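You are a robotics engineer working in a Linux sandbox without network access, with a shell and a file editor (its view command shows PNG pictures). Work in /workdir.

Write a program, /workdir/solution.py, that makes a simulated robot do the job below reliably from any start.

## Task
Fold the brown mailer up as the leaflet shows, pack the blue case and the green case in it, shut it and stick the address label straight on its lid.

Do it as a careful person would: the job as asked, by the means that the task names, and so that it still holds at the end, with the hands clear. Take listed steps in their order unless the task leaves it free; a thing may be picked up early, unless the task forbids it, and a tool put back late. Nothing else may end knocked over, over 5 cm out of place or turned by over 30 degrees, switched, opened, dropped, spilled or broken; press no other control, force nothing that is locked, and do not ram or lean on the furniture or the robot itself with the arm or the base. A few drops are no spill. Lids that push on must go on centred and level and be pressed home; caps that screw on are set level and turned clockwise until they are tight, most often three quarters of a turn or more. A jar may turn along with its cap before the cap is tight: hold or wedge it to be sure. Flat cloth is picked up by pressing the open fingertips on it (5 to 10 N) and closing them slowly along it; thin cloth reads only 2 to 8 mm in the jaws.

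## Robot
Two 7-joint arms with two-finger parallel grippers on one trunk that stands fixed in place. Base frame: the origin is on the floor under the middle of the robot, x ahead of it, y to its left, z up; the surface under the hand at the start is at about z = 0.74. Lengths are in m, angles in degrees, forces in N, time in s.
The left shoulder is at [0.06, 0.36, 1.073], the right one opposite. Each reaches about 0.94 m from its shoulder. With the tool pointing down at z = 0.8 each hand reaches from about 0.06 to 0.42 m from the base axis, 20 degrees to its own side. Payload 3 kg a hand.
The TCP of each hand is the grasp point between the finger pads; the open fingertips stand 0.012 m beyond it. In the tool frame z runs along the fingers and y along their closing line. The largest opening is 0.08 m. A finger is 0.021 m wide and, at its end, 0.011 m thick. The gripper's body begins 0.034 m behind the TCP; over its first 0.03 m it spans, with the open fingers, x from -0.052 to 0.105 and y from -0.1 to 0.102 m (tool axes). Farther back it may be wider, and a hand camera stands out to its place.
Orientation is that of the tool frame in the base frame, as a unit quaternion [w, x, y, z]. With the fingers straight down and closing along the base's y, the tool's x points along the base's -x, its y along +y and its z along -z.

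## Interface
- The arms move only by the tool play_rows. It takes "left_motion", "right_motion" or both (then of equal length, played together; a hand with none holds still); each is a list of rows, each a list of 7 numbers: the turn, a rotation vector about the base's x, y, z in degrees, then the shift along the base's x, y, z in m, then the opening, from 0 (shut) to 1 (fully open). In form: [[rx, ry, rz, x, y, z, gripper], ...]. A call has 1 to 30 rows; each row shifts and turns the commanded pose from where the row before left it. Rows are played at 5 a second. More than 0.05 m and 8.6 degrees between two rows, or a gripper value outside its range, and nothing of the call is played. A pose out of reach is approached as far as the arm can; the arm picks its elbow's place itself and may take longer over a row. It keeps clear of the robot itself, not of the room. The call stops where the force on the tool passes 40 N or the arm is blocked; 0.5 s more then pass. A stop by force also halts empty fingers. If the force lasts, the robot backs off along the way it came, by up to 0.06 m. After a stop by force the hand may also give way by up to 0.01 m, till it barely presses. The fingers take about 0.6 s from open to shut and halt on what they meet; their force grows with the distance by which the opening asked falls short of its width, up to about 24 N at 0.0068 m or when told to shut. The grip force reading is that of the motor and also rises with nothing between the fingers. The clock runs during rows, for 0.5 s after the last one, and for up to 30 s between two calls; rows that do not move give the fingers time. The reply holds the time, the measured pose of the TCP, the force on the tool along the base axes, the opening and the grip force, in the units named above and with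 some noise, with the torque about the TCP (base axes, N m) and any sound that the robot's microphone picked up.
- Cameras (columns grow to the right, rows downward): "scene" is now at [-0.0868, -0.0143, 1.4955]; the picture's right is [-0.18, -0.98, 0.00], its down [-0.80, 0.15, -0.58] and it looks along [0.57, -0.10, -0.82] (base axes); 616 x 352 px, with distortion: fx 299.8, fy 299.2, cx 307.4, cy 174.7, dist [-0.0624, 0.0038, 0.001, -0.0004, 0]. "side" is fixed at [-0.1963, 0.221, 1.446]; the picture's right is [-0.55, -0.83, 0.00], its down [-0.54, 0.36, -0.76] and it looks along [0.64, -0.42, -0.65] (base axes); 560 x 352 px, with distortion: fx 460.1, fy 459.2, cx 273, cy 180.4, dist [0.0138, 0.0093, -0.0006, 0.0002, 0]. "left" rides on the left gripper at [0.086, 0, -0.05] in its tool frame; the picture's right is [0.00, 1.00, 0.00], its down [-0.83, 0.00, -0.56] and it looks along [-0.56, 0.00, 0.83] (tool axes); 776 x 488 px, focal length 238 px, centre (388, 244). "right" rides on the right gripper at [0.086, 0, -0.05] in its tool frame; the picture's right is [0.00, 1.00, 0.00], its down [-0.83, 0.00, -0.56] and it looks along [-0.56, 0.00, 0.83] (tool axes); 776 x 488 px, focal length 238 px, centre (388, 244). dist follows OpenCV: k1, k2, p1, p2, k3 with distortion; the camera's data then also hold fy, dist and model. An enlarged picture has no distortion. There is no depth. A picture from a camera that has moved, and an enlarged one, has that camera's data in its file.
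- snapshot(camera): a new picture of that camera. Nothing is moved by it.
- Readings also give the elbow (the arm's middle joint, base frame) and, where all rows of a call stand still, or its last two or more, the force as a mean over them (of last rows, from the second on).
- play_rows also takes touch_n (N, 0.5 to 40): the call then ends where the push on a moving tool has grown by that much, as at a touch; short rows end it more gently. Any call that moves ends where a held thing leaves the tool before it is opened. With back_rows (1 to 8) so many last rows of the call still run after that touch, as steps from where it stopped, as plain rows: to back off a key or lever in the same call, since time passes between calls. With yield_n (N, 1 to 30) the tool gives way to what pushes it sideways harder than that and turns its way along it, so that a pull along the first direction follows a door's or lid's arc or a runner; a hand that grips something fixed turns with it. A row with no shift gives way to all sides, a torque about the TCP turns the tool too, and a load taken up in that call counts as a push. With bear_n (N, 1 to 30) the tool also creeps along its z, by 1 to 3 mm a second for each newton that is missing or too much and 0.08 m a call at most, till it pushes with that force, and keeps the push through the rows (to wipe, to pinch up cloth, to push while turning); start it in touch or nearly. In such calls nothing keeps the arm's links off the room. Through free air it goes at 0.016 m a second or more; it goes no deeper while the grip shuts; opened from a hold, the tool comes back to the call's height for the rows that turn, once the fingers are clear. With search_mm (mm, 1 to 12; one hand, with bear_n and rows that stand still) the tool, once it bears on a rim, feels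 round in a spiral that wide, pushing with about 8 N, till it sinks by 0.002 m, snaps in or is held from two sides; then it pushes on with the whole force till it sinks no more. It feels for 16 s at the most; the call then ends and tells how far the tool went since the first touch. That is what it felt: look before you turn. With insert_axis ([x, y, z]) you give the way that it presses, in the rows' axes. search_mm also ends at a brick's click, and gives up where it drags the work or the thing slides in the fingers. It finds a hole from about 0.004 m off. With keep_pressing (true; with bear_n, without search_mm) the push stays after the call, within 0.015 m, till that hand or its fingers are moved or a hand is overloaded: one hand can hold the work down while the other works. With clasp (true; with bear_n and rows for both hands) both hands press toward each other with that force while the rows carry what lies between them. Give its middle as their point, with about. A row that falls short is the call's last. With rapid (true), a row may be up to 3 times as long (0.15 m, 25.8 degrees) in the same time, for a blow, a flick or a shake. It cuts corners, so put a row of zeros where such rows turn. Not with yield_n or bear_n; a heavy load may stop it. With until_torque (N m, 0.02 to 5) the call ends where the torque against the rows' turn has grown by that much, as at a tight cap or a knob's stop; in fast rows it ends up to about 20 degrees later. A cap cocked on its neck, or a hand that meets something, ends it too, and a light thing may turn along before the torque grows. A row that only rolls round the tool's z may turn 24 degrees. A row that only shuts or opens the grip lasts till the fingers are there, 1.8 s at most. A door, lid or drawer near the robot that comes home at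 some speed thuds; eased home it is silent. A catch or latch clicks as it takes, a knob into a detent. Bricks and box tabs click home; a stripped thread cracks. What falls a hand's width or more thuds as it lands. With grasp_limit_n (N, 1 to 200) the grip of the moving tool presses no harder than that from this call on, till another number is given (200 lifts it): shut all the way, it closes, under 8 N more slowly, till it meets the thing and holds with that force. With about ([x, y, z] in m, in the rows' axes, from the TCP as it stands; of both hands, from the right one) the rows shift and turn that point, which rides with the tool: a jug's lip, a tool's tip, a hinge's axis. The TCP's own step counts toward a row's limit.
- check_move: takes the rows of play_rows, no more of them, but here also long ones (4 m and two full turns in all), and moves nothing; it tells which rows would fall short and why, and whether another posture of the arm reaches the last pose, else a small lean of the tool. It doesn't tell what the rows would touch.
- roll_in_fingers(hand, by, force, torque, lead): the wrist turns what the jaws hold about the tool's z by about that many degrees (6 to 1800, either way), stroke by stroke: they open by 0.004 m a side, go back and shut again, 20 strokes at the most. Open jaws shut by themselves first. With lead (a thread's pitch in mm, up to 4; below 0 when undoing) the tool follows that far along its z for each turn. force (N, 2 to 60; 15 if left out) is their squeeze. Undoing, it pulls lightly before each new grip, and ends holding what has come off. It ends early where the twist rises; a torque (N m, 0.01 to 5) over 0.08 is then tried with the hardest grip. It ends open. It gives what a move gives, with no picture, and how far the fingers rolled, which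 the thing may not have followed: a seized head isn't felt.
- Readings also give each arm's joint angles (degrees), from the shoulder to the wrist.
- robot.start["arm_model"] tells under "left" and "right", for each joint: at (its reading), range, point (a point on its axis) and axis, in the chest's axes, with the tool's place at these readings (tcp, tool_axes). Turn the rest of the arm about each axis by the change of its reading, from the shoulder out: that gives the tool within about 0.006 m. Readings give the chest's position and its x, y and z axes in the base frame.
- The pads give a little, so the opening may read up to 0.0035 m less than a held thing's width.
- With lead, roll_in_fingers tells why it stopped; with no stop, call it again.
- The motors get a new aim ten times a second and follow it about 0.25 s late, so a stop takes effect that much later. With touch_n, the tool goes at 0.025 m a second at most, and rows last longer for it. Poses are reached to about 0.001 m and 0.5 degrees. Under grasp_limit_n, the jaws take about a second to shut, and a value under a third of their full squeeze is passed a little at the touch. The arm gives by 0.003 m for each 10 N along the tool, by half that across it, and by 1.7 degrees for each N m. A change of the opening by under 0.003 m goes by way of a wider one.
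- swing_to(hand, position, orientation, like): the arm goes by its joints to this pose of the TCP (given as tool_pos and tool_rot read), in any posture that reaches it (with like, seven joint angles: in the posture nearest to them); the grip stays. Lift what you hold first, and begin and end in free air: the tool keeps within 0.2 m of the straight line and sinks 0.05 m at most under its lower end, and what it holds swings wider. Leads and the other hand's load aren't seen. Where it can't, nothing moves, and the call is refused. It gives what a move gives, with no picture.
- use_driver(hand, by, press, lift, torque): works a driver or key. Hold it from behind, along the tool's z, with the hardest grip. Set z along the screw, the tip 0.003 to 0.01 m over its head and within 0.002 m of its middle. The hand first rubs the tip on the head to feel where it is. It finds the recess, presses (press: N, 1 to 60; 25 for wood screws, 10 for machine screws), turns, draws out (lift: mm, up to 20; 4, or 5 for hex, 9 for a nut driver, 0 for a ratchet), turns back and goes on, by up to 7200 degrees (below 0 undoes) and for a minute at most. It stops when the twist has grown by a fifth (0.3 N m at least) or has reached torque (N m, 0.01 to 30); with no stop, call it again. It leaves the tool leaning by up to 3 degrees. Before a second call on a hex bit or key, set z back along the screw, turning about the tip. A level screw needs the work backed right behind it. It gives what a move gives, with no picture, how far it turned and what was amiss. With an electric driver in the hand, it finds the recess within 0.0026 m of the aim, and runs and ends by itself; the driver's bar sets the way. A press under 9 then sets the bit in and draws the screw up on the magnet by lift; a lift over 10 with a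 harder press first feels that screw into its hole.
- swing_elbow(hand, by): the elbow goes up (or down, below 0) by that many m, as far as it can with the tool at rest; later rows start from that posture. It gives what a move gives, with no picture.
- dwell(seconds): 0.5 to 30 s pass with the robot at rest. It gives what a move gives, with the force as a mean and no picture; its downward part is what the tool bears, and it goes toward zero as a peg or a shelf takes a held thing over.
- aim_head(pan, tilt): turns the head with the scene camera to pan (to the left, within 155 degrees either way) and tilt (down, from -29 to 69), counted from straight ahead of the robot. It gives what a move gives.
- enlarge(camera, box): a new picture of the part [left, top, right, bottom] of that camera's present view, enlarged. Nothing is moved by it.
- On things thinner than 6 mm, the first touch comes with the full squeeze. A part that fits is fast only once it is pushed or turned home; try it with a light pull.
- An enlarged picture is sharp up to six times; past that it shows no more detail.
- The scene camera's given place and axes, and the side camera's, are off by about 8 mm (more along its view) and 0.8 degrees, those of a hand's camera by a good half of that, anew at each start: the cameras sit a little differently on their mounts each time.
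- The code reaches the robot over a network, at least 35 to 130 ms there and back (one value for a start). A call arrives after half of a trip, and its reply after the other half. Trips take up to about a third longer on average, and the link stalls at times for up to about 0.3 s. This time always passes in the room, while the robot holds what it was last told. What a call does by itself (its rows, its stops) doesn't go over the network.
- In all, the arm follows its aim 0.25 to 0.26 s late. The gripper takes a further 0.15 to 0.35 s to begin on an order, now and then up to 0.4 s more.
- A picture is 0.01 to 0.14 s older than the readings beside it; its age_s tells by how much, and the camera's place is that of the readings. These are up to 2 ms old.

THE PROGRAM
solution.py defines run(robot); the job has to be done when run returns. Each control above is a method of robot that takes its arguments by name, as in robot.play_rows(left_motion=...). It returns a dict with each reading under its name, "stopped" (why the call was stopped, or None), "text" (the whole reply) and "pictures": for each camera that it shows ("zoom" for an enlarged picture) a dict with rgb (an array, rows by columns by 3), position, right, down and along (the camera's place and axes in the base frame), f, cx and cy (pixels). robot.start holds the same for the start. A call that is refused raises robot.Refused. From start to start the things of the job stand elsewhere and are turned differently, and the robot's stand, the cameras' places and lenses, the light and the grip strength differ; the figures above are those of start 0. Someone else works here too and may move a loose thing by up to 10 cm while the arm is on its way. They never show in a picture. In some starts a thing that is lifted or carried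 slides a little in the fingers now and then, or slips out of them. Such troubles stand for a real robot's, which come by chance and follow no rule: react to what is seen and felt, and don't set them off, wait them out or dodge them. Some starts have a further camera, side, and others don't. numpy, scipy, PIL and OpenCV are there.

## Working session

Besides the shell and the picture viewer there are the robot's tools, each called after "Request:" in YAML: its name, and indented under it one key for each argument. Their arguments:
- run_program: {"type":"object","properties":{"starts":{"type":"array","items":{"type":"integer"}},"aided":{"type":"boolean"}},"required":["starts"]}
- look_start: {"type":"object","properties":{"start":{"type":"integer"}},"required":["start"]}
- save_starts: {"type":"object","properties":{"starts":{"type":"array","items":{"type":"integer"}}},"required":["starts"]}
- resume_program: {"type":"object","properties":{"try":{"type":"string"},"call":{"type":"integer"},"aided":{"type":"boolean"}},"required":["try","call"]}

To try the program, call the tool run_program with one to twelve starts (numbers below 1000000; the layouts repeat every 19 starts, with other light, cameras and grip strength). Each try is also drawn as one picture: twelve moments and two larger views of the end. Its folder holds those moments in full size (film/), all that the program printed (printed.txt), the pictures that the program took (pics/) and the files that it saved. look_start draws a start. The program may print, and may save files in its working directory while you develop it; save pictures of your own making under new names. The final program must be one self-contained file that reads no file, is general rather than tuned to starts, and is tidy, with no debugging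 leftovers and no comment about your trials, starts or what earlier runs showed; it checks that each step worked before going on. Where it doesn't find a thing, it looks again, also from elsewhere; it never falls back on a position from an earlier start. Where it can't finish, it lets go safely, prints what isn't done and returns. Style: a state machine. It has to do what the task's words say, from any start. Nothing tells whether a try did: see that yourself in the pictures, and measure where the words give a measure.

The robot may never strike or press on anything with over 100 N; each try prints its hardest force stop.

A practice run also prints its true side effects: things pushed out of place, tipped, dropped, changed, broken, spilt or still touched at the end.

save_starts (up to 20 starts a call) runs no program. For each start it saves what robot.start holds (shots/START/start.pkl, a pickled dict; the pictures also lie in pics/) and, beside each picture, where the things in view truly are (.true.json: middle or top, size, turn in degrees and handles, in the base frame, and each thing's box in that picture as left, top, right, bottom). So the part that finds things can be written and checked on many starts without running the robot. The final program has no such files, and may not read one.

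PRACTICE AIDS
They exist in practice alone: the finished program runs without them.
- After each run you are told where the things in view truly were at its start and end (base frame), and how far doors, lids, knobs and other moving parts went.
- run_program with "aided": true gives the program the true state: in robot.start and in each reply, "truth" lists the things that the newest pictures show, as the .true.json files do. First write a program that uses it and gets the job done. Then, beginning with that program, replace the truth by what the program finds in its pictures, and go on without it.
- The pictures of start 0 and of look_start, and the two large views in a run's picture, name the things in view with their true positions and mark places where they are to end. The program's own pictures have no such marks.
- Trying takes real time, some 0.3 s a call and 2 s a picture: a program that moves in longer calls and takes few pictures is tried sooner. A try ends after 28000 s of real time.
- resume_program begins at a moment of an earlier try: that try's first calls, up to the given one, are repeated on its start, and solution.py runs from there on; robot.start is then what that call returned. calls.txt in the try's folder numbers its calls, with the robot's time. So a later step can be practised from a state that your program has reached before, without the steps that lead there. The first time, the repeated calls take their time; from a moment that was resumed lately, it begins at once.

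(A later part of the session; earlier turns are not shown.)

```bash
cd /workdir/dev; ls; cat sum.sh sec.sh; ./sum.sh 066 3 7 9 | cut -c1-260 | head -120
```

```text
c1.py
clear.py
consts.py
core.py
data.py
dbg.py
e32.py
e40.py
e41.py
e42.py
e50.py
ed.py
eyes.py
fold.py
g.py
job.py
kin.py
lay.py
lib.py
m.py
mk.sh
mo.py
mock.py
mont.py
off.py
old
old65
ortho.py
p
pipe.py
pr.sh
pv.py
rp.py
rs.py
sec.sh
shape.py
sight.py
smoke.py
st1.py
stub.py
sum.sh
t.py
t1.py
t2.py
t3.py
t4.py
t5.py
t6.py
v1.py
v2.py
v3.py
v4.py
v5.py
v6.py
v7.py
v8.py
v9.py
#!/bin/bash
r=$1; shift; for k in "$@"; do echo "== $k"; grep -E "PRINT|PEEK|walls" /workdir/runs/${r}_start$k/log.txt | grep -v -E "^PRINT (SURVEY|Not done|CLEAR)" | sed 's/^PRINT //; s/; the commanded pose.*//; s/(the readings are from after the stop)//; s/^Trouble [^:]*:/  !/; s/hand was stopped: stopped in//; s/the force on the tool passed its limit at//' | cut -c1-${W:-150}; done
#!/bin/bash
# sec.sh run start STATE nth : one section of a log
awk -v s="===== $3 " -v n="${4:-1}" 'index($0,"=====")==1{on=0; if(index($0,s)==1){c++; if(c==n||n==0) on=1}} on' /workdir/runs/$1_start$2/log.txt | grep -v -E "STALE|^PRINT [A-Z_]+ t" | sed 's/<[a-z_]*:[0-9]*//; s/ stale:.*//; s/; the commanded pose.*//; s/(the readings are from after the stop)//' | cut -c1-${5:-200}
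== 3
ARRANGE t173 #111 @387 11 -87  
FRONT_FLAP t224 #151 @392 11 -88 fw=39 
PLACE t224 #154 @392 10 -88  
TUCK_FLAP t282 #197 @388 9 -86 tuck=30 
BACK_WALL t349 #246 @386 9 -87 bw=86 lid=5 tuck=1 lbe=-14 rbe=-14 
FRONT_WALL t430 #309 @464 8 -93 fw=82 bw=80 lfe=-13 rfe=-13 
RIGHT_EARS t465 #337 @453 9 -98 bw=70 rfe=91 rbe=91 
RIGHT_FLAP t497 #360 @453 9 -98 lbe=-10 rwt=14 riw=18 TRUE riw:0.9 rwt:27.9
NUDGE t513 #371 @452 9 -98 bw=60 TRUE bw:21.1 tuck:57.5 lbe:-3.1
  ! the back wall stands at only 60 degrees
NUDGE t532 #385 @450 9 -99  TRUE bw:20.0 tuck:59.0 lbe:-3.3
  ! the back wall stands at only 59 degrees
NUDGE t552 #399 @449 9 -99 bw=37 TRUE bw:20.2 tuck:59.2 lbe:-3.2
  ! the back wall stands at only 37 degrees
NUDGE t568 #413 @448 9 -100 bw=22 lid=0 TRUE tuck:59.4 lbe:-3.2
  ! the back wall stands at only 22 degrees
NUDGE t584 #427 @446 9 -100  TRUE tuck:58.9
  ! the back wall stands at only 22 degrees
NUDGE t599 #441 @446 9 -101  TRUE tuck:58.7
  ! the back wall stands at only 22 degrees
== 7
  ! the case is not between the fingers
  ! the left  row 3 (left hand): the held thing left the tool
ARRANGE t247 #181 @432 -86 -91  
FRONT_FLAP t298 #221 @438 -86 -90 fw=39 
PLACE t298 #224 @438 -86 -90  
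TUCK_FLAP t353 #266 @434 -85 -91 tuck=31 
BACK_WALL t425 #317 @432 -85 -92 bw=85 lid=5 tuck=-0 lbe=-14 rbe=-14 
FRONT_WALL t490 #364 @469 -48 -92 fw=83 lfe=-13 rfe=-14 
RIGHT_EARS t529 #392 @456 -47 -97 bw=71 rfe=90 rbe=94 
RIGHT_FLAP t562 #415 @456 -47 -97 rwt=13 riw=18 TRUE riw:3.3 rwt:25.9
NUDGE t573 #418 @456 -47 -97  
  ! the right  row 3 (right hand):  40 N 
NUDGE t593 #434 @455 -47 -98  
  ! the right  row 3 (right hand):  40 N 
NUDGE t619 #458 @449 -45 -100 bw=59 lid=-1 TRUE bw:20.6 tuck:56.8 lbe:-3.2
  ! the back wall stands at only 59 degrees
NUDGE t639 #472 @448 -45 -100 bw=24 TRUE tuck:57.0 lbe:-3.1
  ! the back wall stands at only 24 degrees
NUDGE t654 #486 @447 -45 -101 lbe=-7 TRUE tuck:57.0
  ! the back wall stands at only 23 degrees
NUDGE t670 #500 @447 -45 -101 tuck=-5 TRUE lid:1.5 tuck:57.6
  ! the back wall stands at only 22 degrees
== 9
ARRANGE t112 #80 @430 -140 23  
  ! the left hand was stopped: out of reach
ARRANGE t204 #146 @342 -63 -87  
FRONT_FLAP t252 #184 @346 -63 -88 fw=40 
PLACE t252 #187 @346 -63 -88  
TUCK_FLAP t309 #230 @342 -64 -86 tuck=30 
BACK_WALL t382 #279 @342 -65 -87 bw=86 lid=7 tuck=1 lbe=-14 rbe=-16 
FRONT_WALL t486 #357 @468 -64 -93 fw=81 bw=80 lfe=-13 rfe=-13 
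RIGHT_EARS t523 #385 @456 -65 -97 bw=71 rfe=91 rbe=95 
RIGHT_FLAP t556 #407 @457 -65 -97 rwt=14 riw=18 rlw=4 TRUE riw:0.9 rwt:29.4
NUDGE t573 #418 @456 -64 -97 bw=59 TRUE bw:18.9 tuck:58.8 lbe:-3.3
  ! the back wall stands at only 59 degrees
NUDGE t593 #432 @455 -65 -97 bw=46 TRUE bw:18.8 tuck:60.2 lbe:-3.0
  ! the back wall stands at only 46 degrees
NUDGE t612 #446 @455 -65 -97 bw=20 lid=1 TRUE tuck:60.1 lbe:-3.1
  ! the back wall stands at only 20 degrees
NUDGE t627 #460 @454 -65 -98 lbe=-8 TRUE tuck:60.5
  ! the back wall stands at only 21 degrees
NUDGE t643 #474 @454 -66 -98  TRUE tuck:60.3
  ! the back wall stands at only 20 degrees
NUDGE t659 #488 @454 -65 -98 lbe=-3 TRUE tuck:60.1
  ! the back wall stands at only 20 degrees
```

```bash
cd /workdir/dev; wc -l core.py kin.py shape.py sight.py eyes.py fold.py job.py dbg.py consts.py; cat fold.py
```

```text
   247 core.py
   117 kin.py
    41 shape.py
   280 sight.py
   259 eyes.py
   608 fold.py
   368 job.py
    87 dbg.py
     2 consts.py
  2009 total


# ---------------------------------------------------------------- the moves of one hand

CRUISE = 240.0  # height of the fingertips on the way
BITE = 22.0     # how far the fingers reach past a flap's edge
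ROOF = 124.0    # bend of the tuck while the lid comes down
ROOF_X = 15.0   # where the fingers take the lid
TIPPED = 28.0   # bend of the lid when the fingers take it
DRAGGED = 0.8   # the share of the fingers' way that a dragged blank follows
SWEEP = ((33, 12), (33, 2), (32, -8), (30, -16), (26, -22), (20, -24), (13, -23), (5, -20), (-4, -18), (-15, -15))


class Worker:
    """The moves are written for the right hand at the mailer's right end, and mirrored for the left hand."""

    def __init__(self, hands, eyes, hand):
        self.hands, self.eyes, self.hand = hands, eyes, hand
        self.side = 1 if hand == "right" else -1
        self.holding = None

    @property
    def site(self):
        return self.eyes.site.facing(self.side)

    @property
    def aim(self):
        return self.hands.aim[self.hand]

    @property
    def width(self):
        return self.hands.width(self.hand)

    def grip(self, *place):
        return self.site.grip(*place)

    def move(self, *path, **options):
        self.hands.move(self.hand, *path, **options)

    def bear(self, newtons, rest=3, toward=DOWN, **options):
        self.move(self.aim, rest=rest, bear_n=newtons, insert_axis=toward.tolist(), **options)

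    def look(self):
        self.eyes.check_mailer()

    def foresee(self, goals, mishaps=()):
        """Tells the eyes which creases are about to be bent; of a pair, the one at this hand's end is meant."""
        self.eyes.foresee({name if name in self.eyes.angles else f"{self.hand} {name}": goal for name, goal in goals.items()}, mishaps)

    def side_angles(self):
        """The angle of this end's outer wall, and the bend from there to the inner wall."""
        outer, top, inner = (self.eyes.angles[f"{self.hand} {part}"] for part in SIDE_PARTS)
        return outer, top + inner

    @staticmethod
    def overhead(pose):
        return pose.raised(max(0.0, CRUISE + TIP - (pose.p[2] - TABLE) / MM))

    def rise(self, width):
        """Goes up to the cruising height; if the other arm is in the way, it first makes way to its own side."""
        def up():
            return [self.overhead(self.aim), self.overhead(self.aim).opened(width)]

        if self.hands.play({self.hand: up()}):
            self.move(self.aim.shifted(vec(0, -0.08 * self.side, 0)))
            self.move(*up())

    def fly_over(self, pose, *later):
        """Goes to the cruising height over a pose, in a posture that suits the later poses too."""
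        self.rise(pose.width)
        self.hands.swing(self.hand, self.overhead(pose), pose, *later, self.overhead((pose, *later)[-1]))

    def travel(self, pose, *later):
        self.fly_over(pose, *later)
        self.move(pose)

    def approach(self, pose, *later):
        """Goes straight to a pose if the hand is already turned for it, else by way of the cruising height."""
        if np.linalg.norm(turn_between(self.aim.R, pose.R)) < 8 and np.linalg.norm(self.aim.p - pose.p) < 0.2:
            self.move(pose)
        else:
            self.travel(pose, *later)

    def rest(self, ahead=0.43, aside=0.34):
        """Waits beside the work, with the camera looking at it."""
        self.let_go()
        pose = Site(vec(ahead, -aside * self.side, TABLE), -90, self.side).grip((0, 0, 270), DOWN, vec(1, -1, 0), FULL_OPENING)
        if np.linalg.norm(self.aim.p - pose.p) > 0.01 or np.linalg.norm(turn_between(self.aim.R, pose.R)) > 3:
            self.fly_over(pose)

    def draw_off(self):
        """Loosens the fingers and takes them out of whatever they were doing."""
        self.hands.take_over(self.hand)
        self.holding = None
        loose = self.aim.opened(min(FULL_OPENING, self.width + 8))
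        for pose in (loose, loose.backed(50), loose.backed(50).raised(30)):
            self.hands.play({self.hand: [pose]}, step=12, rest=1, grasp_limit_n=200)

    def land(self, pose):
        """Comes down to just over a pose and feels for the surface."""
        self.move(pose.raised(3), step=4, rest=2)
        self.bear(4, rest=5)

    # ---- holding

    HOLDS = {"base": ((70, 50, CARD + 4.4), leaning(OUTWARD, 30), OUTWARD, 76),
             "flap": ((138, 0, CARD + 4.4), leaning(OUTWARD, 30), OUTWARD, 68),
             "wall": ((68, -6, RIM_Z + 7), leaning(OUTWARD, 70) * cos(9) + BACK * sin(9), leaning(OUTWARD, 160), 46),
             "wall's front": ((68, -23, RIM_Z + 7), leaning(OUTWARD, 70) * cos(9) + BACK * sin(9), leaning(OUTWARD, 160), 20),
             "wall's edge": ((78, 0, RIM_Z + 8.6), leaning(OUTWARD, 80), UP, 52)}

    def hold(self, part):
        """Pins the mailer down with the fingertips, unless they already do."""
        if self.holding == part and self.hands.force(self.hand)[2] > 12:
            return
        place, again = self.HOLDS[part], self.holding == part
        self.let_go()
        if not again:
            self.fly_over(self.grip(*place))
            self.look()
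            self.move(self.overhead(self.grip(*place).backed(40)))
        self.move(self.grip(*place).raised(16).backed(40))
        self.look()
        self.move(self.grip(*place).raised(16))
        self.holding = part
        self.land(self.grip(*place))
        self.bear(12, rest=2)
        self.bear(24, rest=4, keep_pressing=True)

    def let_go(self):
        part, self.holding = self.holding, None
        if part:
            self.move(self.aim.raised(20), self.aim.raised(20).backed(40))

    def draw(self, goal):
        """Presses both fingertips on the flat side flap and draws the mailer to that site."""
        def tips(site, z=CARD):
            return site.facing(self.side).grip((168, 0, z), DOWN, OUTWARD, 54)

        self.travel(tips(self.site, 90), tips(self.site), tips(goal))
        self.look()
        self.move(tips(self.site, 20), step=25)
        self.land(tips(self.site))
        self.bear(9)
        start, end, pressed = tips(self.site), tips(goal), self.aim
        self.hands.play({self.hand: [Pose(pressed.p + (end.p - start.p) / DRAGGED, end.R, end.width)]}, step=3, swing=1, bear_n=9)
        self.eyes.foresee_move(pressed.p, (self.aim.p - pressed.p) * DRAGGED, turn_between(pressed.R, self.aim.R)[2] * DRAGGED)
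        self.move(self.aim.raised(90))
        self.look()

    # ---- front and back walls

    def raise_flap(self, flap, newtons):
        """Stands a flat flap up with one pad pressed against its edge, so that it stays half raised."""
        length = flap.length

        def beside():
            return self.grip(flap.at(length + 7, 1), leaning(flap.outward, 4), OUTWARD if flap.outward[1] else FRONT, 60, flap.outward, 30)

        self.approach(beside().raised(45), beside(), beside().raised(length).shifted(self.site.vector(-flap.outward) * length * MM))
        self.look()
        self.move(beside().raised(17))
        self.land(beside())
        self.foresee(flap.raised)
        inward, support = self.site.vector(-flap.outward), self.hands.force(self.hand)[2]
        self.move(self.aim.raised(GIVE * support + 0.5) if support > 2 else beside().raised(-2), rest=1)
        for _ in range(4):
            before = self.hands.measured(self.hand).p
            self.bear(3.5, rest=6, toward=inward)
            if (self.hands.measured(self.hand).p - before) @ inward < 1.2 * MM:
                break
        if support > 2:
            self.bear(4)
        self.bear(newtons, rest=4, toward=inward)
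        start = self.aim

        def arc(angle, beyond=0.0):
            radius = length + beyond
            return start.raised(radius * sin(angle)).shifted(inward * (length - radius * cos(angle)) * MM)

        for slope, angles in ((0, (0.5, 1.2, 2.2, 3.5, 5, 7, 9, 11, 13, 16, 19, 22, 25, 28)), (30, range(31, 47, 3)), (50, range(49, 65, 3))):
            push = inward * cos(slope) - UP * sin(slope)
            self.move(*[arc(angle) for angle in angles], bear_n=newtons, insert_axis=push.tolist())
            crept = self.aim.p - arc(angles[-1]).p
            if crept @ push > 10 * MM:
                return self.move(self.aim.raised(25).shifted(-inward * 15 * MM))
            start = start.shifted(crept)
        self.move(arc(74, -1), arc(84, -1), step=6)
        self.move(arc(70, 5), arc(55, 14), arc(55, 14).raised(15), step=20)

    def pinch_tuck(self, *later):
        """Stands the half-raised tuck up with one pad and pinches it."""
        def pad(out, up, width=60):
            return self.grip((8, TUCK_Y + out, up + HINGE_Z), leaning(OUTWARD, 10), OUTWARD, width, BACK, width / 2)

        self.travel(pad(TUCK + 6, 70), pad(TUCK + 6, 4), *later)
        self.look()
        self.foresee({"tuck flap": 40})
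        self.move(pad(TUCK + 6, 20))
        self.move(pad(TUCK + 6, 4), pad(TUCK - 2, 4), step=5)
        self.move(*[pad(TUCK * cos(a) - 1, TUCK * sin(a) - low) for a, low in ((26, 14), (34, 14), (42, 14), (50, 15), (60, 18))], step=5)
        self.move(*[pad(out, TUCK - BITE, width) for out, width in ((17, 52), (13, 44), (9, 36), (6, 28), (4, 20), (3, 12), (1, 2))], step=6)
        self.pinch("tuck flap")

    def pinch(self, name):
        self.move(self.aim.opened(0), rest=1)
        if not 0.5 < self.width < 5:
            raise Trouble(f"the {name} is not between the fingers")

    def draw_back_wall(self):
        """Draws lid and back wall over the base by the tuck, so that the wall stays standing."""
        def drawn(angle, radius=WALL + LID + 1):
            lean, reach = np.interp(angle, [70, 155], [0, 10]), TUCK - BITE - HINGE_Z
            return self.grip((8, WALL_Y + radius * cos(angle) - reach * sin(lean), HINGE_Z + radius * sin(angle) + reach * cos(lean)),
                             turn(OUTWARD, lean) @ leaning(OUTWARD, 10), OUTWARD, 0)

        self.pinch_tuck(drawn(80), drawn(150), drawn(84))
        self.foresee({"back wall": 68, "lid": 8, "tuck flap": 0})
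        self.move(*[drawn(a) for a in range(10, 151, 10)], step=20, rest=1)
        self.move(*[drawn(a, WALL + LID) for a in (135, 120, 100, 84)], step=30)
        self.move(self.aim.opened(40), rest=1)
        self.move(self.aim.raised(45))

    def outside(self, end, out, up, x=32):
        """The fingers' sides that far outside the crease of the back wall (`end` is 1) or of the front wall (-1)."""
        lean = np.interp(out, [-12, 2], [8, 22]) if end > 0 else 8
        return self.grip((x, end * (WALL_Y + 9 + out), up), leaning(BACK * end, lean), BACK * end, 10)

    def on_wall(self, end, angle, radius=42, x=32):
        return self.outside(end, radius * cos(angle) + HINGE_Z * sin(angle), HINGE_Z + radius * sin(angle) - HINGE_Z * cos(angle), x)

    def crease_wall(self, end):
        """Pushes the front or back wall far over the base, so that it springs back nearly upright."""
        away = self.outside(end, *((90, 45) if end > 0 else (62, 50)))
        self.travel(away, self.on_wall(end, 149, 52), away)
        self.look()
        ears = {f"{hand} {'back' if end > 0 else 'front'} ear": -14 for hand in HANDS}
        self.foresee(ears | ({"back wall": 82, "lid": 5, "left lid wing": 0, "right lid wing": 0} if end > 0 else {"front wall": 83}))
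        way = ((40, 38),) if end > 0 else ((62, 22), (58, 10), (50, 13), (44, 21), (36, 28), (26, 35))
        self.move(*[self.outside(end, *at) for at in way + ((14, 42),)], step=10)
        self.move(*[self.on_wall(end, *at) for at in ((90, 47), (105, 50), (120, 52), (135, 53), (143, 53), (149, 53))], step=8, rest=2)
        self.bear(15)
        self.bear(30, rest=8)
        self.move(*[self.on_wall(end, a, 52) for a in (140, 120, 100, 80)], self.outside(end, 30, 50), away, step=20)

    def nudge_back_wall(self):
        """Pushes the back wall a little past upright; it then stays as upright as its crease allows."""
        away = self.outside(1, 52, 45)
        self.travel(away, self.on_wall(1, 100, 47), away)
        self.look()
        self.foresee({"back wall": 85})
        self.move(self.outside(1, 40, 38), self.outside(1, 14, 42), self.on_wall(1, 90, 47), self.on_wall(1, 102, 49), step=10, rest=1)
        self.move(self.on_wall(1, 80, 50), self.outside(1, 30, 50), away, step=20)

    def square_front_wall(self):
        """Pushes the front wall upright with the shut fingers."""
        def pad(out):
            return self.grip((10, -WALL_Y - HINGE_Z - out, 42), leaning(FRONT, 15), OUTWARD, 0, BACK, FINGER)

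        self.travel(pad(32).raised(30), pad(0))
        self.look()
        self.move(pad(32), pad(42 * cos(self.eyes.angles["front wall"]) + 2), step=10)
        self.foresee({"front wall": 86})
        self.move(pad(-3), step=2, rest=2)
        self.move(pad(32), pad(32).raised(30), step=15)

    # ---- ears and side walls

    def at_ear(self, end, x, y, width, inner=False):
        """The jaws, or the `inner` finger, that far outside an ear's crease. `end` is 1 at the back, -1 at the front."""
        return self.grip((EAR_X + x, end * (WALL_Y + 6 + y), 36), leaning(OUTWARD, 67), UP, width, FRONT * end, inner * (width + FINGER) / 2)

    def fold_ear(self, end):
        """Sweeps an ear round with one finger, then squeezes it against its wall."""
        jaws, finger = partial(self.at_ear, end), partial(self.at_ear, end, width=46, inner=True)
        self.approach(jaws(33, -WALL_Y, 46).backed(45), finger(33, 32), jaws(-15, 0, 46))
        self.move(finger(33, 32).backed(45))
        self.look()
        self.foresee({"back ear" if end > 0 else "front ear": 92})
        self.move(finger(33, 32))
        self.move(*[finger(*at) for at in SWEEP], step=7)
        self.move(*[jaws(-15, y, width) for y, width in ((6, 32), (1, 22), (-2, 14), (-3, 9))], rest=4)
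        self.move(*[jaws(*at) for at in ((-15, -6, 26), (-13, -10, 42), (-6, -12, 52), (10, -12, 52))], step=6)
        self.move(self.aim.backed(65))

    def roll_side(self):
        """Rolls a half-raised side flap over the ears with one finger and presses its tab home. Tells whether it clicked."""
        def finger(x, z, width, lean):
            """While it is high, the hand also leans forward to pass the lid's wing."""
            bow = turn(OUTWARD, np.interp(z, [23, 60], [0, 7]))
            return self.grip((x, -10, z), bow @ leaning(OUTWARD, lean), bow @ FRONT, width, INWARD, width / 2 + FINGER)

        def behind(outer, bend, width, lean, off=0):
            """The inner finger behind the inner wall, 16 mm from its edge."""
            inner = outer + bend
            edge = vec(SIDE_X, HINGE_Z) + (HINGE_Z + off) * vec(sin(inner), -cos(inner))
            edge += sum(length * vec(cos(a), sin(a)) for length, a in ((WALL, outer), (6.7, outer + bend / 2), (59.5, inner)))
            return finger(*edge - 16 * vec(cos(inner), sin(inner)), width, lean)
< truncated lines 309-328 >
... 20, 25), (52, 72, 50, 25), (65, 78, 74, 26))], step=12)
            self.move(*[behind(*stage) for stage in ((75, 82, 76, 27), (82, 86, 74, 28), (85, 89, 64, 28), (87, 92, 55, 27), (88, 95, 50, 25))], step=7)
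        self.move(*[finger(*stage) for stage in ((33, 50, 46, 19), (34, 40, 42, 12), (38, 31, 38, 6), (44, 25, 32, 0))], step=5)
        return self.latch_side()

    def latch_side(self):
        """Squeezes the two side walls together while the palm presses on them."""
        def jaws(x, z, width):
            return self.grip((x, -10, z), DOWN, FRONT, width)

        def clicked():
            return "click" in self.hands.heard[before:]

        before = len(self.hands.heard)
        self.move(*[jaws(x, 23, width) for x, width in ((72, 31), (75, 24), (78, 17), (79, 13))])
        for squeeze in (3, 6, 3):
            self.move(jaws(80, 23, 0), rest=1)
            self.move(self.aim, rest=4, grasp_limit_n=squeeze)
            self.hands.play({self.hand: [jaws(80, 18, 0)]}, step=2)
            for palm in (10, 18, 26):
                if self.hands.play({self.hand: [self.aim]}, rest=5, bear_n=palm, insert_axis=DOWN.tolist()) or palm > 15 and clicked():
                    break
            self.hands.play({self.hand: [self.aim.opened(15)]}, rest=2, grasp_limit_n=200)
            self.move(jaws(80, 23, 15))
            if clicked():
                break
        self.move(jaws(76, 23, 36), rest=1)
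        self.move(jaws(66, 30, 60), jaws(62, 55, 70), jaws(62, 80, 70), step=10)
        return clicked()

    # ---- cases

    def take_case(self, find, offset, *later):
        """Grips a case that far from its middle and lifts it. `find` looks for it and gives its site."""
        def jaws(case, z, width=72):
            return case.grip((offset, 0, z), DOWN, OUTWARD, width)

        self.fly_over(jaws(find(), 0), *later)
        self.move(self.overhead(jaws(find(), 0)))
        self.move(jaws(find(), 110))
        case = find()
        self.move(jaws(case, 110), jaws(case, 30))
        self.move(jaws(case, 3), step=10)
        self.move(jaws(case, 3, 0), rest=2)
        self.carry(self.aim.raised(28), step=10)

    def carry(self, *path, step=25):
        self.move(*path, step=step, patience=0)
        if not 46 < self.width < 56:
            raise Trouble("the case is not between the fingers")

    def park_case(self, place, offset):
        def jaws(z, width=0):
            return place.grip((offset, 0, z), DOWN, OUTWARD, width)

        self.carry(jaws(31), jaws(16))
        self.move(jaws(4), step=4, patience=0)
        self.move(jaws(4, 72), rest=1)
        self.move(jaws(110, 72))

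    def pack_case(self):
        """Lowers the held case between the walls; the hand's body nudges the lid back."""
        def jaws(y, z, width=0, x=0):
            return self.grip((x, y, z), leaning(FRONT, 10), OUTWARD, width)

        self.carry(self.aim.raised(55), jaws(-60, 86, x=170), jaws(-60, 86))
        with suppress(Lost):
            self.look()
        self.foresee({"lid": -14})
        self.carry(jaws(-55, 84), jaws(3, 80), jaws(3, 70), step=8)
        self.move(jaws(3, 52), step=4, patience=0)
        self.move(jaws(3, 52, 57), rest=2)
        self.move(jaws(3, 76, 57), jaws(-55, 84, 57), jaws(-55, 130, 57), step=15)

    # ---- lid

    def fold_wing(self):
        """Sweeps a wing of the lid round with one finger, then squeezes it flat on the lid."""
        along = leaning(OUTWARD, 67)

        def finger(x, y):
            return self.grip((WING_X + x, y, 104), along, UP, 56, FRONT, (56 + FINGER) / 2)

        def jaws(x, y, width):
            return self.grip((WING_X + x, y, 104), along, UP, width)

        def start():
            back, lid = self.eyes.slopes()
            return finger(35, WALL_Y + WALL * cos(back) + 50 * cos(lid) + 24)

        self.approach(start().backed(45))
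        self.look()
        self.move(start())
        self.foresee({"lid wing": 98, "lid": 0})
        self.move(*[finger(*at) for at in ((35, 50), (35, 30), (34, 12), (30, 0))], step=9)
        self.move(*[finger(*at) for at in ((20, -4), (8, -2), (-8, 4), (-19, 14), (-26, 22))], step=7)
        self.move(*[jaws(-26, y, width) for y, width in ((50, 42), (47, 28), (45, 14), (45, 0))], rest=3)
        self.move(*[jaws(*at) for at in ((-26, 42, 26), (-22, 38, 48), (-10, 32, 70), (10, 32, 76))], step=6)
        self.move(self.aim.backed(65))

    def crease_tuck(self):
        """Pinches the tuck of the open lid and bends it forward about its crease."""
        def jaws(slope, lean, width=0):
            reach = TUCK - BITE
            return self.grip((36, WALL_Y + (WALL + LID) * cos(slope) - reach * sin(lean), HINGE_Z + (WALL + LID) * sin(slope) + reach * cos(lean)),
                             leaning(FRONT, lean), OUTWARD, width)

        def slope():
            back, lid = self.eyes.slopes()
            return (WALL * back + LID * lid) / (WALL + LID)

        self.travel(jaws(slope(), 0, 80).raised(50), jaws(56, 66), jaws(78, 38))
        self.look()
        self.move(jaws(slope(), 0, 80).raised(50), jaws(slope(), 0, 80), step=20)
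        self.pinch("tuck flap")
        taut = dict(bear_n=3, insert_axis=self.site.vector((0, cos(62), sin(62))).tolist())
        way = [jaws(*stage) for stage in zip(np.linspace(slope(), 56, 10), np.linspace(0, 66, 10))]
        self.foresee({"tuck flap": 52, "lid": 5})
        self.move(*way, swing=4, **taut)
        self.move(jaws(64, 48), jaws(74, 40), jaws(78, 38))
        self.move(jaws(78, 38, 36), rest=1)
        self.move(self.aim.backed(45))

    @staticmethod
    def on_lid(back, lid, out=LID, tuck=0, on_tuck=0):
        """A point on the outside of the lid or its tuck; `back` and `lid` are the slopes of back wall and lid."""
        def along(angle):
            return vec(0, cos(angle), sin(angle))

        return vec(ROOF_X, WALL_Y, HINGE_Z) + WALL * along(back) + out * along(lid) + on_tuck * along(lid + tuck) + HINGE_Z * along(lid + tuck - 90)

    def roof_points(self, back, lid, tuck):
        """Where one fingertip touches the tuck, clear of the front wall, and the other the lid."""
        return self.on_lid(back, lid, LID, tuck, min(30, self.on_lid(back, lid)[2] - RIM_Z - 7)), self.on_lid(back, lid, LID - 42)

    def astride(self, front, rear):
        return self.grip((front + rear) / 2, np.cross(rear - front, OUTWARD), OUTWARD, np.linalg.norm(rear - front))

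    def reopen_lid(self):
        """Pushes a half-shut lid back by the tuck's edge, so that it can be shut anew."""
        def pad(lid, gap=0):
            edge = self.on_lid(self.eyes.slopes()[0], lid, LID, self.eyes.angles["tuck flap"], TUCK)
            return self.grip(edge + FRONT * gap + DOWN * 16, DOWN, OUTWARD, FULL_OPENING, FRONT, FULL_OPENING / 2)

        self.travel(pad(self.eyes.slopes()[1], 14).raised(60), pad(64))
        self.look()
        slope = self.eyes.slopes()[1]
        self.foresee({"lid": 15})
        self.move(pad(slope, 14).raised(60), pad(slope, 14), *map(pad, np.linspace(slope, 64, 9)), step=12)
        self.move(pad(80, 5), pad(100, 10), pad(115, 14), pad(115, 14).raised(60), step=20)

    def tip_lid(self):
        """Pushes the lid forward by its tuck and bends the tuck in, till both lie between the fingertips. Returns their slopes."""
        def roof(lid, tuck):
            return self.astride(*self.roof_points(back, lid, tuck))

        def pushing(lid, tuck, width=56):
            return self.grip(self.roof_points(back, lid, tuck)[0], leaning(BACK, 22), OUTWARD, width, FRONT, width / 2)

        back = 88
        self.travel(pushing(90, 45).raised(70), roof(115, 110), roof(155, ROOF), self.astride(vec(ROOF_X, -56, 76), vec(ROOF_X, 0, 61)))
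        self.look()
        (back, lid), tuck = self.eyes.slopes(), self.eyes.angles["tuck flap"]
        tipped = max(lid + 3, back + TIPPED)
        self.move(pushing(lid - 8, tuck).raised(45), pushing(lid - 8, tuck).raised(8))
        self.foresee({"lid": tipped - back, "back wall": back, "tuck flap": 90})
        early = ((lid - 2, tuck), (max(lid, tipped - 8), tuck + 8), (tipped - 2, tuck + 18))
        self.move(*[pushing(*stage) for stage in early], step=7)
        self.move(*[pushing(tipped, bend, width) for bend, width in zip(np.linspace(tuck + 24, 104, 4), (56, 54, 52, 50))], step=5)
        self.move(roof(tipped, 110), roof(tipped + 3, ROOF), rest=2)
        return back, tipped + 3

    def tuck_in(self, back, lid):
        """Takes the lid down till the tuck is behind the front wall; the front finger then makes way, and the other presses it home."""
        def released(lid, front):
            return self.astride(vec(ROOF_X, *front), self.roof_points(back, lid, 90)[1])

        self.foresee({"lid": 180 - back}, {"tuck flap": -10})
        slopes = np.linspace(lid, 164, 18)
        way = [self.roof_points(back, *stage) for stage in zip(slopes, np.interp(slopes, [150, 164], [ROOF, 108]))]
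        self.move(*[self.astride(*points) for points in way], step=5, swing=3)
        self.move(*[released(*stage) for stage in zip(np.linspace(164, 169, 6), np.linspace(way[-1][0][1:], (-54, 74), 6))], step=4, swing=3)
        self.move(*[released(slope, (-54, 74)) for slope in (173, 177)], step=3, swing=3)
        self.bear(10, rest=8)
        self.move(self.aim.raised(15), step=4)
        self.move(self.aim.raised(60))

    def press_lid(self):
        """Presses the lid home near its front edge."""
        def tips(lid):
            return self.grip(self.on_lid(self.eyes.slopes()[0], lid, LID - 20), DOWN, OUTWARD, 0)

        self.travel(tips(self.eyes.slopes()[1]).raised(40), tips(180))
        self.look()
        self.foresee({"lid": 180 - self.eyes.slopes()[0], "tuck flap": 88})
        self.move(tips(180).raised(40), step=10)
        self.hands.play({self.hand: [tips(180).raised(3)]}, step=3, touch_n=12)
        self.bear(16, rest=10)
        self.move(self.aim.raised(15), step=4)
        self.move(self.aim.raised(60))

    # ---- label

    @staticmethod
    def pad_at(site, y, z, beyond, pitch, skew, width):
        """The pose in which the point `beyond` mm past the near fingertip lies at (0, y, z); `skew` swings the hand to the left."""
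        across, down = vec(0, sin(pitch), cos(pitch)), vec(0, cos(pitch), -sin(pitch))
        return site.grip(vec(0, y, z) - beyond * down, turn(across, -skew) @ down, INWARD, width, -across, width / 2)

    def take_label(self, find):
        """Bends the label's free end up with one pad, pinches it and peels it off. Returns the hand's skew."""
        arm = self.hands.arms[self.hand]

        def lifted(label, skew, angle=0, width=60):
            return self.pad_at(label, -LABEL_THIRD * (0.5 + cos(angle)), FEEDER_Z + LABEL_THIRD * sin(angle), -15, 60, skew, width)

        def beside(label, skew):
            return lifted(label, skew).shifted(lifted(label, skew, 0, 44).p - lifted(label, skew).p)

        def way(skew):
            return [beside(label, skew).backed(30).raised(45), beside(label, skew), lifted(label, skew).raised(90)]

        label = find()
        skew = min((0, 10, 20, 30, 40), key=lambda skew: arm.effort(way(skew)) + arm.effort(self.label_way(skew)) + skew / 100)
        self.rise(60)
        self.hands.swing(self.hand, *way(skew))
        self.move(beside(find(), skew).backed(30).raised(10))
        label = find()
        self.move(beside(label, skew).backed(25), beside(label, skew), step=8, rest=1)
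        for angle, width in ((0, 44), (20, 30), (40, 16), (60, 0)):
            self.move(lifted(label, skew, angle, width), rest=1, patience=0)
        self.move(*[self.aim.shifted(label.vector(by) * MM) for by in ((0, 4, 22), (0, 10, 60))], step=5, patience=0)
        return skew

    def over_lid(self, skew, height, pitch=60, width=0):
        """The pose in which the held label's bend is that high over its place on the lid."""
        return self.pad_at(self.eyes.label_place(), -LABEL_THIRD / 2, RIM_Z + height, 7, pitch, skew, width)

    def label_way(self, skew):
        return [self.over_lid(skew, *stage) for stage in ((110, 60), (25, 60), (14, 110), (180, 110))]

    def lay_label(self, skew):
        """Lays the label's far end on the lid, pins it with one finger and draws the other off the glue."""
        bend_at = partial(self.over_lid, skew)
        self.move(self.aim.shifted(vec(0, 0.04, 0.03)), patience=0)
        self.hands.swing(self.hand, *self.label_way(skew))
        with suppress(Lost):
            self.look()
        self.move(bend_at(110), bend_at(60), step=15, patience=0)
        self.look()
        self.move(bend_at(48), bend_at(25), bend_at(16, 72), bend_at(14, 90), bend_at(14, 110), step=5, swing=5, patience=0)
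        self.move(bend_at(14, 110, 22), rest=2)
        self.bear(3, rest=8)
        self.bear(9, rest=4)
        away = -self.site.vector((0, sin(110), cos(110))) * MM
        for width in (30, 38, 48, 60):
            self.move(self.aim.shifted(away * (width - self.aim.width) / 2).opened(width), rest=2, bear_n=9, insert_axis=DOWN.tolist())
        self.move(self.aim.raised(40), step=5)

    def press_label(self, label):
        """Presses the label down all over with the shut fingertips."""
        for y in (0, -LABEL_THIRD, LABEL_THIRD):
            for x in (-12, 12):
                pose = label.grip((x, y, RIM_Z), DOWN, OUTWARD, 0)
                self.approach(pose.raised(25))
                self.land(pose)
                self.bear(10)
                self.move(pose.raised(25))
        self.move(self.aim.raised(60))


def drag(hands, eyes, places, shift, by):
    """Presses shut fingertips on the blank at these places from its middle, and shifts and turns them about it."""
    middle = eyes.site.point(MIDDLE)
    poses = {worker.hand: Site(middle + place, 0).grip((0, 0, CARD), DOWN, vec(0, -worker.side, 0), 0) for worker, place in places.items()}
    for worker in places:
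        worker.approach(poses[worker.hand].raised(90))
    eyes.check_mailer()
    if np.linalg.norm(eyes.site.point(MIDDLE) - middle) > 20 * MM:
        return
    hands.move_both({hand: [pose.raised(16)] for hand, pose in poses.items()}, step=25)
    hands.move_both({hand: [pose.raised(3)] for hand, pose in poses.items()}, step=4, rest=2)
    hands.move_both({hand: [hands.aim[hand]] for hand in poses}, rest=5, bear_n=4)
    pressed = np.array([worker.aim.p for worker in places])
    hands.play({worker.hand: [worker.aim.shifted(shift * part + turn(UP, by * part) @ place - place) for part in np.linspace(0, 1, 9)]
                for worker, place in places.items()}, step=3, bear_n=8)
    went = np.linalg.norm([worker.aim.p for worker in places] - pressed, axis=1).sum()
    part = DRAGGED * went / sum(np.linalg.norm(shift + turn(UP, by) @ place - place) for place in places.values())
    eyes.foresee_move(middle, shift * part, by * part)
    hands.move_both({hand: [hands.aim[hand].raised(90)] for hand in poses})
    eyes.check_mailer()
```

```bash
cd /workdir/dev; cat core.py
```

```text
import re
from contextlib import suppress
from dataclasses import dataclass
from enum import Enum
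from functools import partial
from itertools import cycle, product

import cv2
import numpy as np
from scipy.linalg import block_diag
from scipy.optimize import least_squares
from scipy.spatial.transform import Rotation

MM = 1e-3
UP = np.array([0.0, 0.0, 1.0])
HANDS = ("left", "right")
TABLE = 0.74
FULL_OPENING = 80.0
TIP = 12.0      # mm from the TCP to the fingertips
GIVE = 0.3      # mm by which the arm gives for each newton along the tool
FINGER = 11.0   # mm, thickness of a fingertip


class Trouble(Exception):
    """A step did not go as it should."""


class Lost(Trouble):
    """A thing is not seen."""


# ---------------------------------------------------------------- geometry

def vec(*values):
    return np.array(values, float)


def unit(v):
    return np.asarray(v, float) / np.linalg.norm(v)


def cos(degrees):
    return np.cos(np.radians(degrees))


def sin(degrees):
    return np.sin(np.radians(degrees))


def wrap(degrees, period=360):
    return (degrees + period / 2) % period - period / 2


def turn(axis, degrees):
    return Rotation.from_rotvec(unit(axis) * degrees, degrees=True).as_matrix()


def turn_between(start, end):
    return Rotation.from_matrix(end @ start.T).as_rotvec(degrees=True)


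@dataclass
class Pose:
    """A hand: its TCP (m), its axes and its opening (mm)."""
    p: np.ndarray
    R: np.ndarray
    width: float

    def shifted(self, by):
        return Pose(self.p + by, self.R, self.width)

    def raised(self, mm):
        return self.shifted(UP * mm * MM)

    def backed(self, mm):
        return self.shifted(-self.R[:, 2] * mm * MM)

    def opened(self, width):
        return Pose(self.p, self.R, width)

    def turned(self, axis, degrees, about):
        R = turn(axis, degrees)
        return Pose(about + R @ (self.p - about), R @ self.R, self.width)


@dataclass
class Site:
    """Axes on the table, in mm. With side = -1, x is mirrored, so one path serves both ends of the mailer."""
    origin: np.ndarray
    yaw: float
    side: int = 1

    def facing(self, side):
        return Site(self.origin, self.yaw, side)

    def vector(self, v):
        return turn(UP, self.yaw) @ (np.asarray(v, float) * [self.side, 1, 1])

    def point(self, at):
        return self.origin + self.vector(at) * MM

    def components(self, v):
        return (turn(UP, self.yaw).T @ v) * [self.side, 1, 1]

    def local(self, p):
        return self.components(p - self.origin) / MM

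    def grip(self, at, along, camera, width, toward=None, by=0.0):
        """The pose with the fingers along `along` and the fingertips' middle at `at`.

        With `toward`, it is the point `by` mm to that side on the closing line that lies at `at`.
        """
        z = unit(self.vector(along))
        y = unit(np.cross(z, self.vector(camera)))
        p = self.point(at) - z * TIP * MM
        if toward is not None:
            p = p - y * np.sign(y @ self.vector(toward)) * by * MM
        return Pose(p, np.column_stack([np.cross(y, z), y, z]), width)


DOWN, FRONT, BACK, INWARD, OUTWARD = vec(0, 0, -1), vec(0, -1, 0), vec(0, 1, 0), vec(-1, 0, 0), vec(1, 0, 0)


def leaning(toward, degrees):
    """The fingers' direction for a hand that leans over to that side."""
    return DOWN * cos(degrees) - unit(toward) * sin(degrees)


# ---------------------------------------------------------------- motion

class Hands:
    """Plays paths of poses and keeps track of what each hand was last told."""

    def __init__(self, robot):
        self.robot = robot
        self.reply = robot.start if "left_tool_pos" in robot.start else robot.dwell(seconds=0.5)
        self.aim = {hand: self.measured(hand) for hand in HANDS}
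        self.arms = {hand: Arm(hand, robot.start["arm_model"][hand], self.reply) for hand in HANDS}
        self.heard = ""

    def measured(self, hand):
        w, x, y, z = self.reply[hand + "_tool_rot"]
        return Pose(np.array(self.reply[hand + "_tool_pos"]), Rotation.from_quat([x, y, z, w]).as_matrix(),
                    self.width(hand))

    def width(self, hand):
        return float(np.clip(self.reply[hand + "_gripper_width"] / MM, 0, FULL_OPENING))

    def force(self, hand):
        return np.array(self.reply[hand + "_force"])

    def torque(self, hand):
        return np.array(self.reply[hand + "_ft_torque"])

    def joints(self, hand):
        return np.radians(self.reply[hand + "_joint angles"])

    def take_over(self, hand):
        self.aim[hand] = self.measured(hand).opened(self.aim[hand].width)

    def steps(self, paths, step, swing):
        """Cuts the hands' paths into equally many steps of at most `step` mm and `swing` degrees."""
        poses = {hand: [self.aim[hand]] for hand in paths}
        for goals in zip(*paths.values()):
            legs = [(done, done[-1], goal, turn_between(done[-1].R, goal.R)) for done, goal in zip(poses.values(), goals)]
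            size = max(max(np.linalg.norm(goal.p - last.p) / MM / step, np.linalg.norm(spin) / swing) for _, last, goal, spin in legs)
            count = max(1, int(np.ceil(size - 1e-6)))
            for done, last, goal, spin in legs:
                done += [Pose(last.p + (goal.p - last.p) * part, Rotation.from_rotvec(spin * part, degrees=True).as_matrix() @ last.R, goal.width)
                         for part in np.arange(1, count + 1) / count]
        return poses

    def play(self, paths, step=45, swing=8, rest=0, patience=4, **options):
        """Plays the hands' paths together. Returns why they were stopped, or None.

        Card that shifts in the fingers stops a call as if it had been dropped; `patience` is how often to go on then.
        """
        poses = {hand: path + path[-1:] * rest for hand, path in self.steps(paths, step, swing).items()}
        for first in range(0, len(next(iter(poses.values()))) - 1, 30):
            parts = {hand: path[first:first + 31] for hand, path in poses.items()}
            rows = {hand + "_motion": [np.r_[turn_between(a.R, b.R), b.p - a.p, np.clip(b.width / FULL_OPENING, 0, 1)].tolist()
                                       for a, b in zip(part, part[1:])] for hand, part in parts.items()}
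            self.reply = self.robot.play_rows(**rows, **options)
            self.heard += self.reply["text"]
            for hand, part in parts.items():
                self.aim[hand] = part[-1].shifted(self.aim[hand].p - part[0].p)
            stopped = self.reply["stopped"]
            if stopped or "out of reach" in self.reply["text"]:
                for hand in HANDS:
                    self.take_over(hand)
                row = re.search(r"in row (\d+)", stopped or "")
                if row and "left the tool" in stopped and patience:
                    return self.play({hand: path[first + int(row[1]):] for hand, path in poses.items()}, patience=patience - 1, **options)
                return stopped or "out of reach"
            for hand in paths if "bear_n" in options else ():
                aim = self.aim[hand]
                axis = vec(*options.get("insert_axis", aim.R[:, 2]))
                crept = (self.measured(hand).p - aim.p - GIVE * MM * self.force(hand)) @ axis
                self.aim[hand] = aim.shifted(axis * crept)
        return None

    def move_both(self, paths, **options):
        """Plays paths that have to run to their end."""
        stopped = self.play(paths, **options)
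        if stopped:
            raise Trouble(f"the {' and '.join(paths)} hand was stopped: {stopped}")

    def move(self, hand, *path, **options):
        self.move_both({hand: path}, **options)

    def swing(self, hand, pose, *later):
        """Goes to a pose by the joints, into a posture from which the hand can go straight on through the later poses."""
        arm, other = self.arms[hand], HANDS[hand == "left"]
        outward, now = vec(0, 1 if hand == "left" else -1, 0), self.joints(hand)
        room = min(-3, arm.wall_gap(now) - 5), min(35, arm.gap(now, self.arms[other], self.joints(other)) - 5)

        def clear(way, gap=room[1]):
            return way is not None and all(arm.wall_gap(q) > room[0] and arm.gap(q, self.arms[other], self.joints(other)) > gap for q in way)

        for _, posture in arm.postures([pose, *later]):
            for aside in (0, 0.07, -0.07, 0.14, -0.14, 0.21):
                goal = pose.shifted(outward * aside)
                level = Pose(goal.p, self.aim[hand].R, self.aim[hand].width)
                last_leg = arm.follow(posture, [goal])
                if not clear(last_leg, 0):
                    continue
                if not clear(np.linspace(now, last_leg[-1], 12)):
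                    first_leg = arm.follow(now, [level])
                    if not clear(first_leg, 0) or not clear(np.linspace(first_leg[-1], last_leg[-1], 12)):
                        continue
                    self.move(hand, level)
                    now = self.joints(hand)
                if self.swing_to(hand, goal, last_leg[-1]):
                    return self.move(hand, pose) if aside else None
        raise Trouble(f"the {hand} hand finds no way to its place")

    def swing_to(self, hand, pose, angles):
        x, y, z, w = Rotation.from_matrix(pose.R).as_quat()
        try:
            self.reply = self.robot.swing_to(hand=hand, position=pose.p.tolist(), orientation=[w, x, y, z], like=np.degrees(angles).tolist())
        except self.robot.Refused:
            return False
        self.aim[hand] = pose.opened(self.aim[hand].width)
        if self.reply["stopped"]:
            self.take_over(hand)
            raise Trouble(f"the {hand} hand was stopped: {self.reply['stopped']}")
        return True
```

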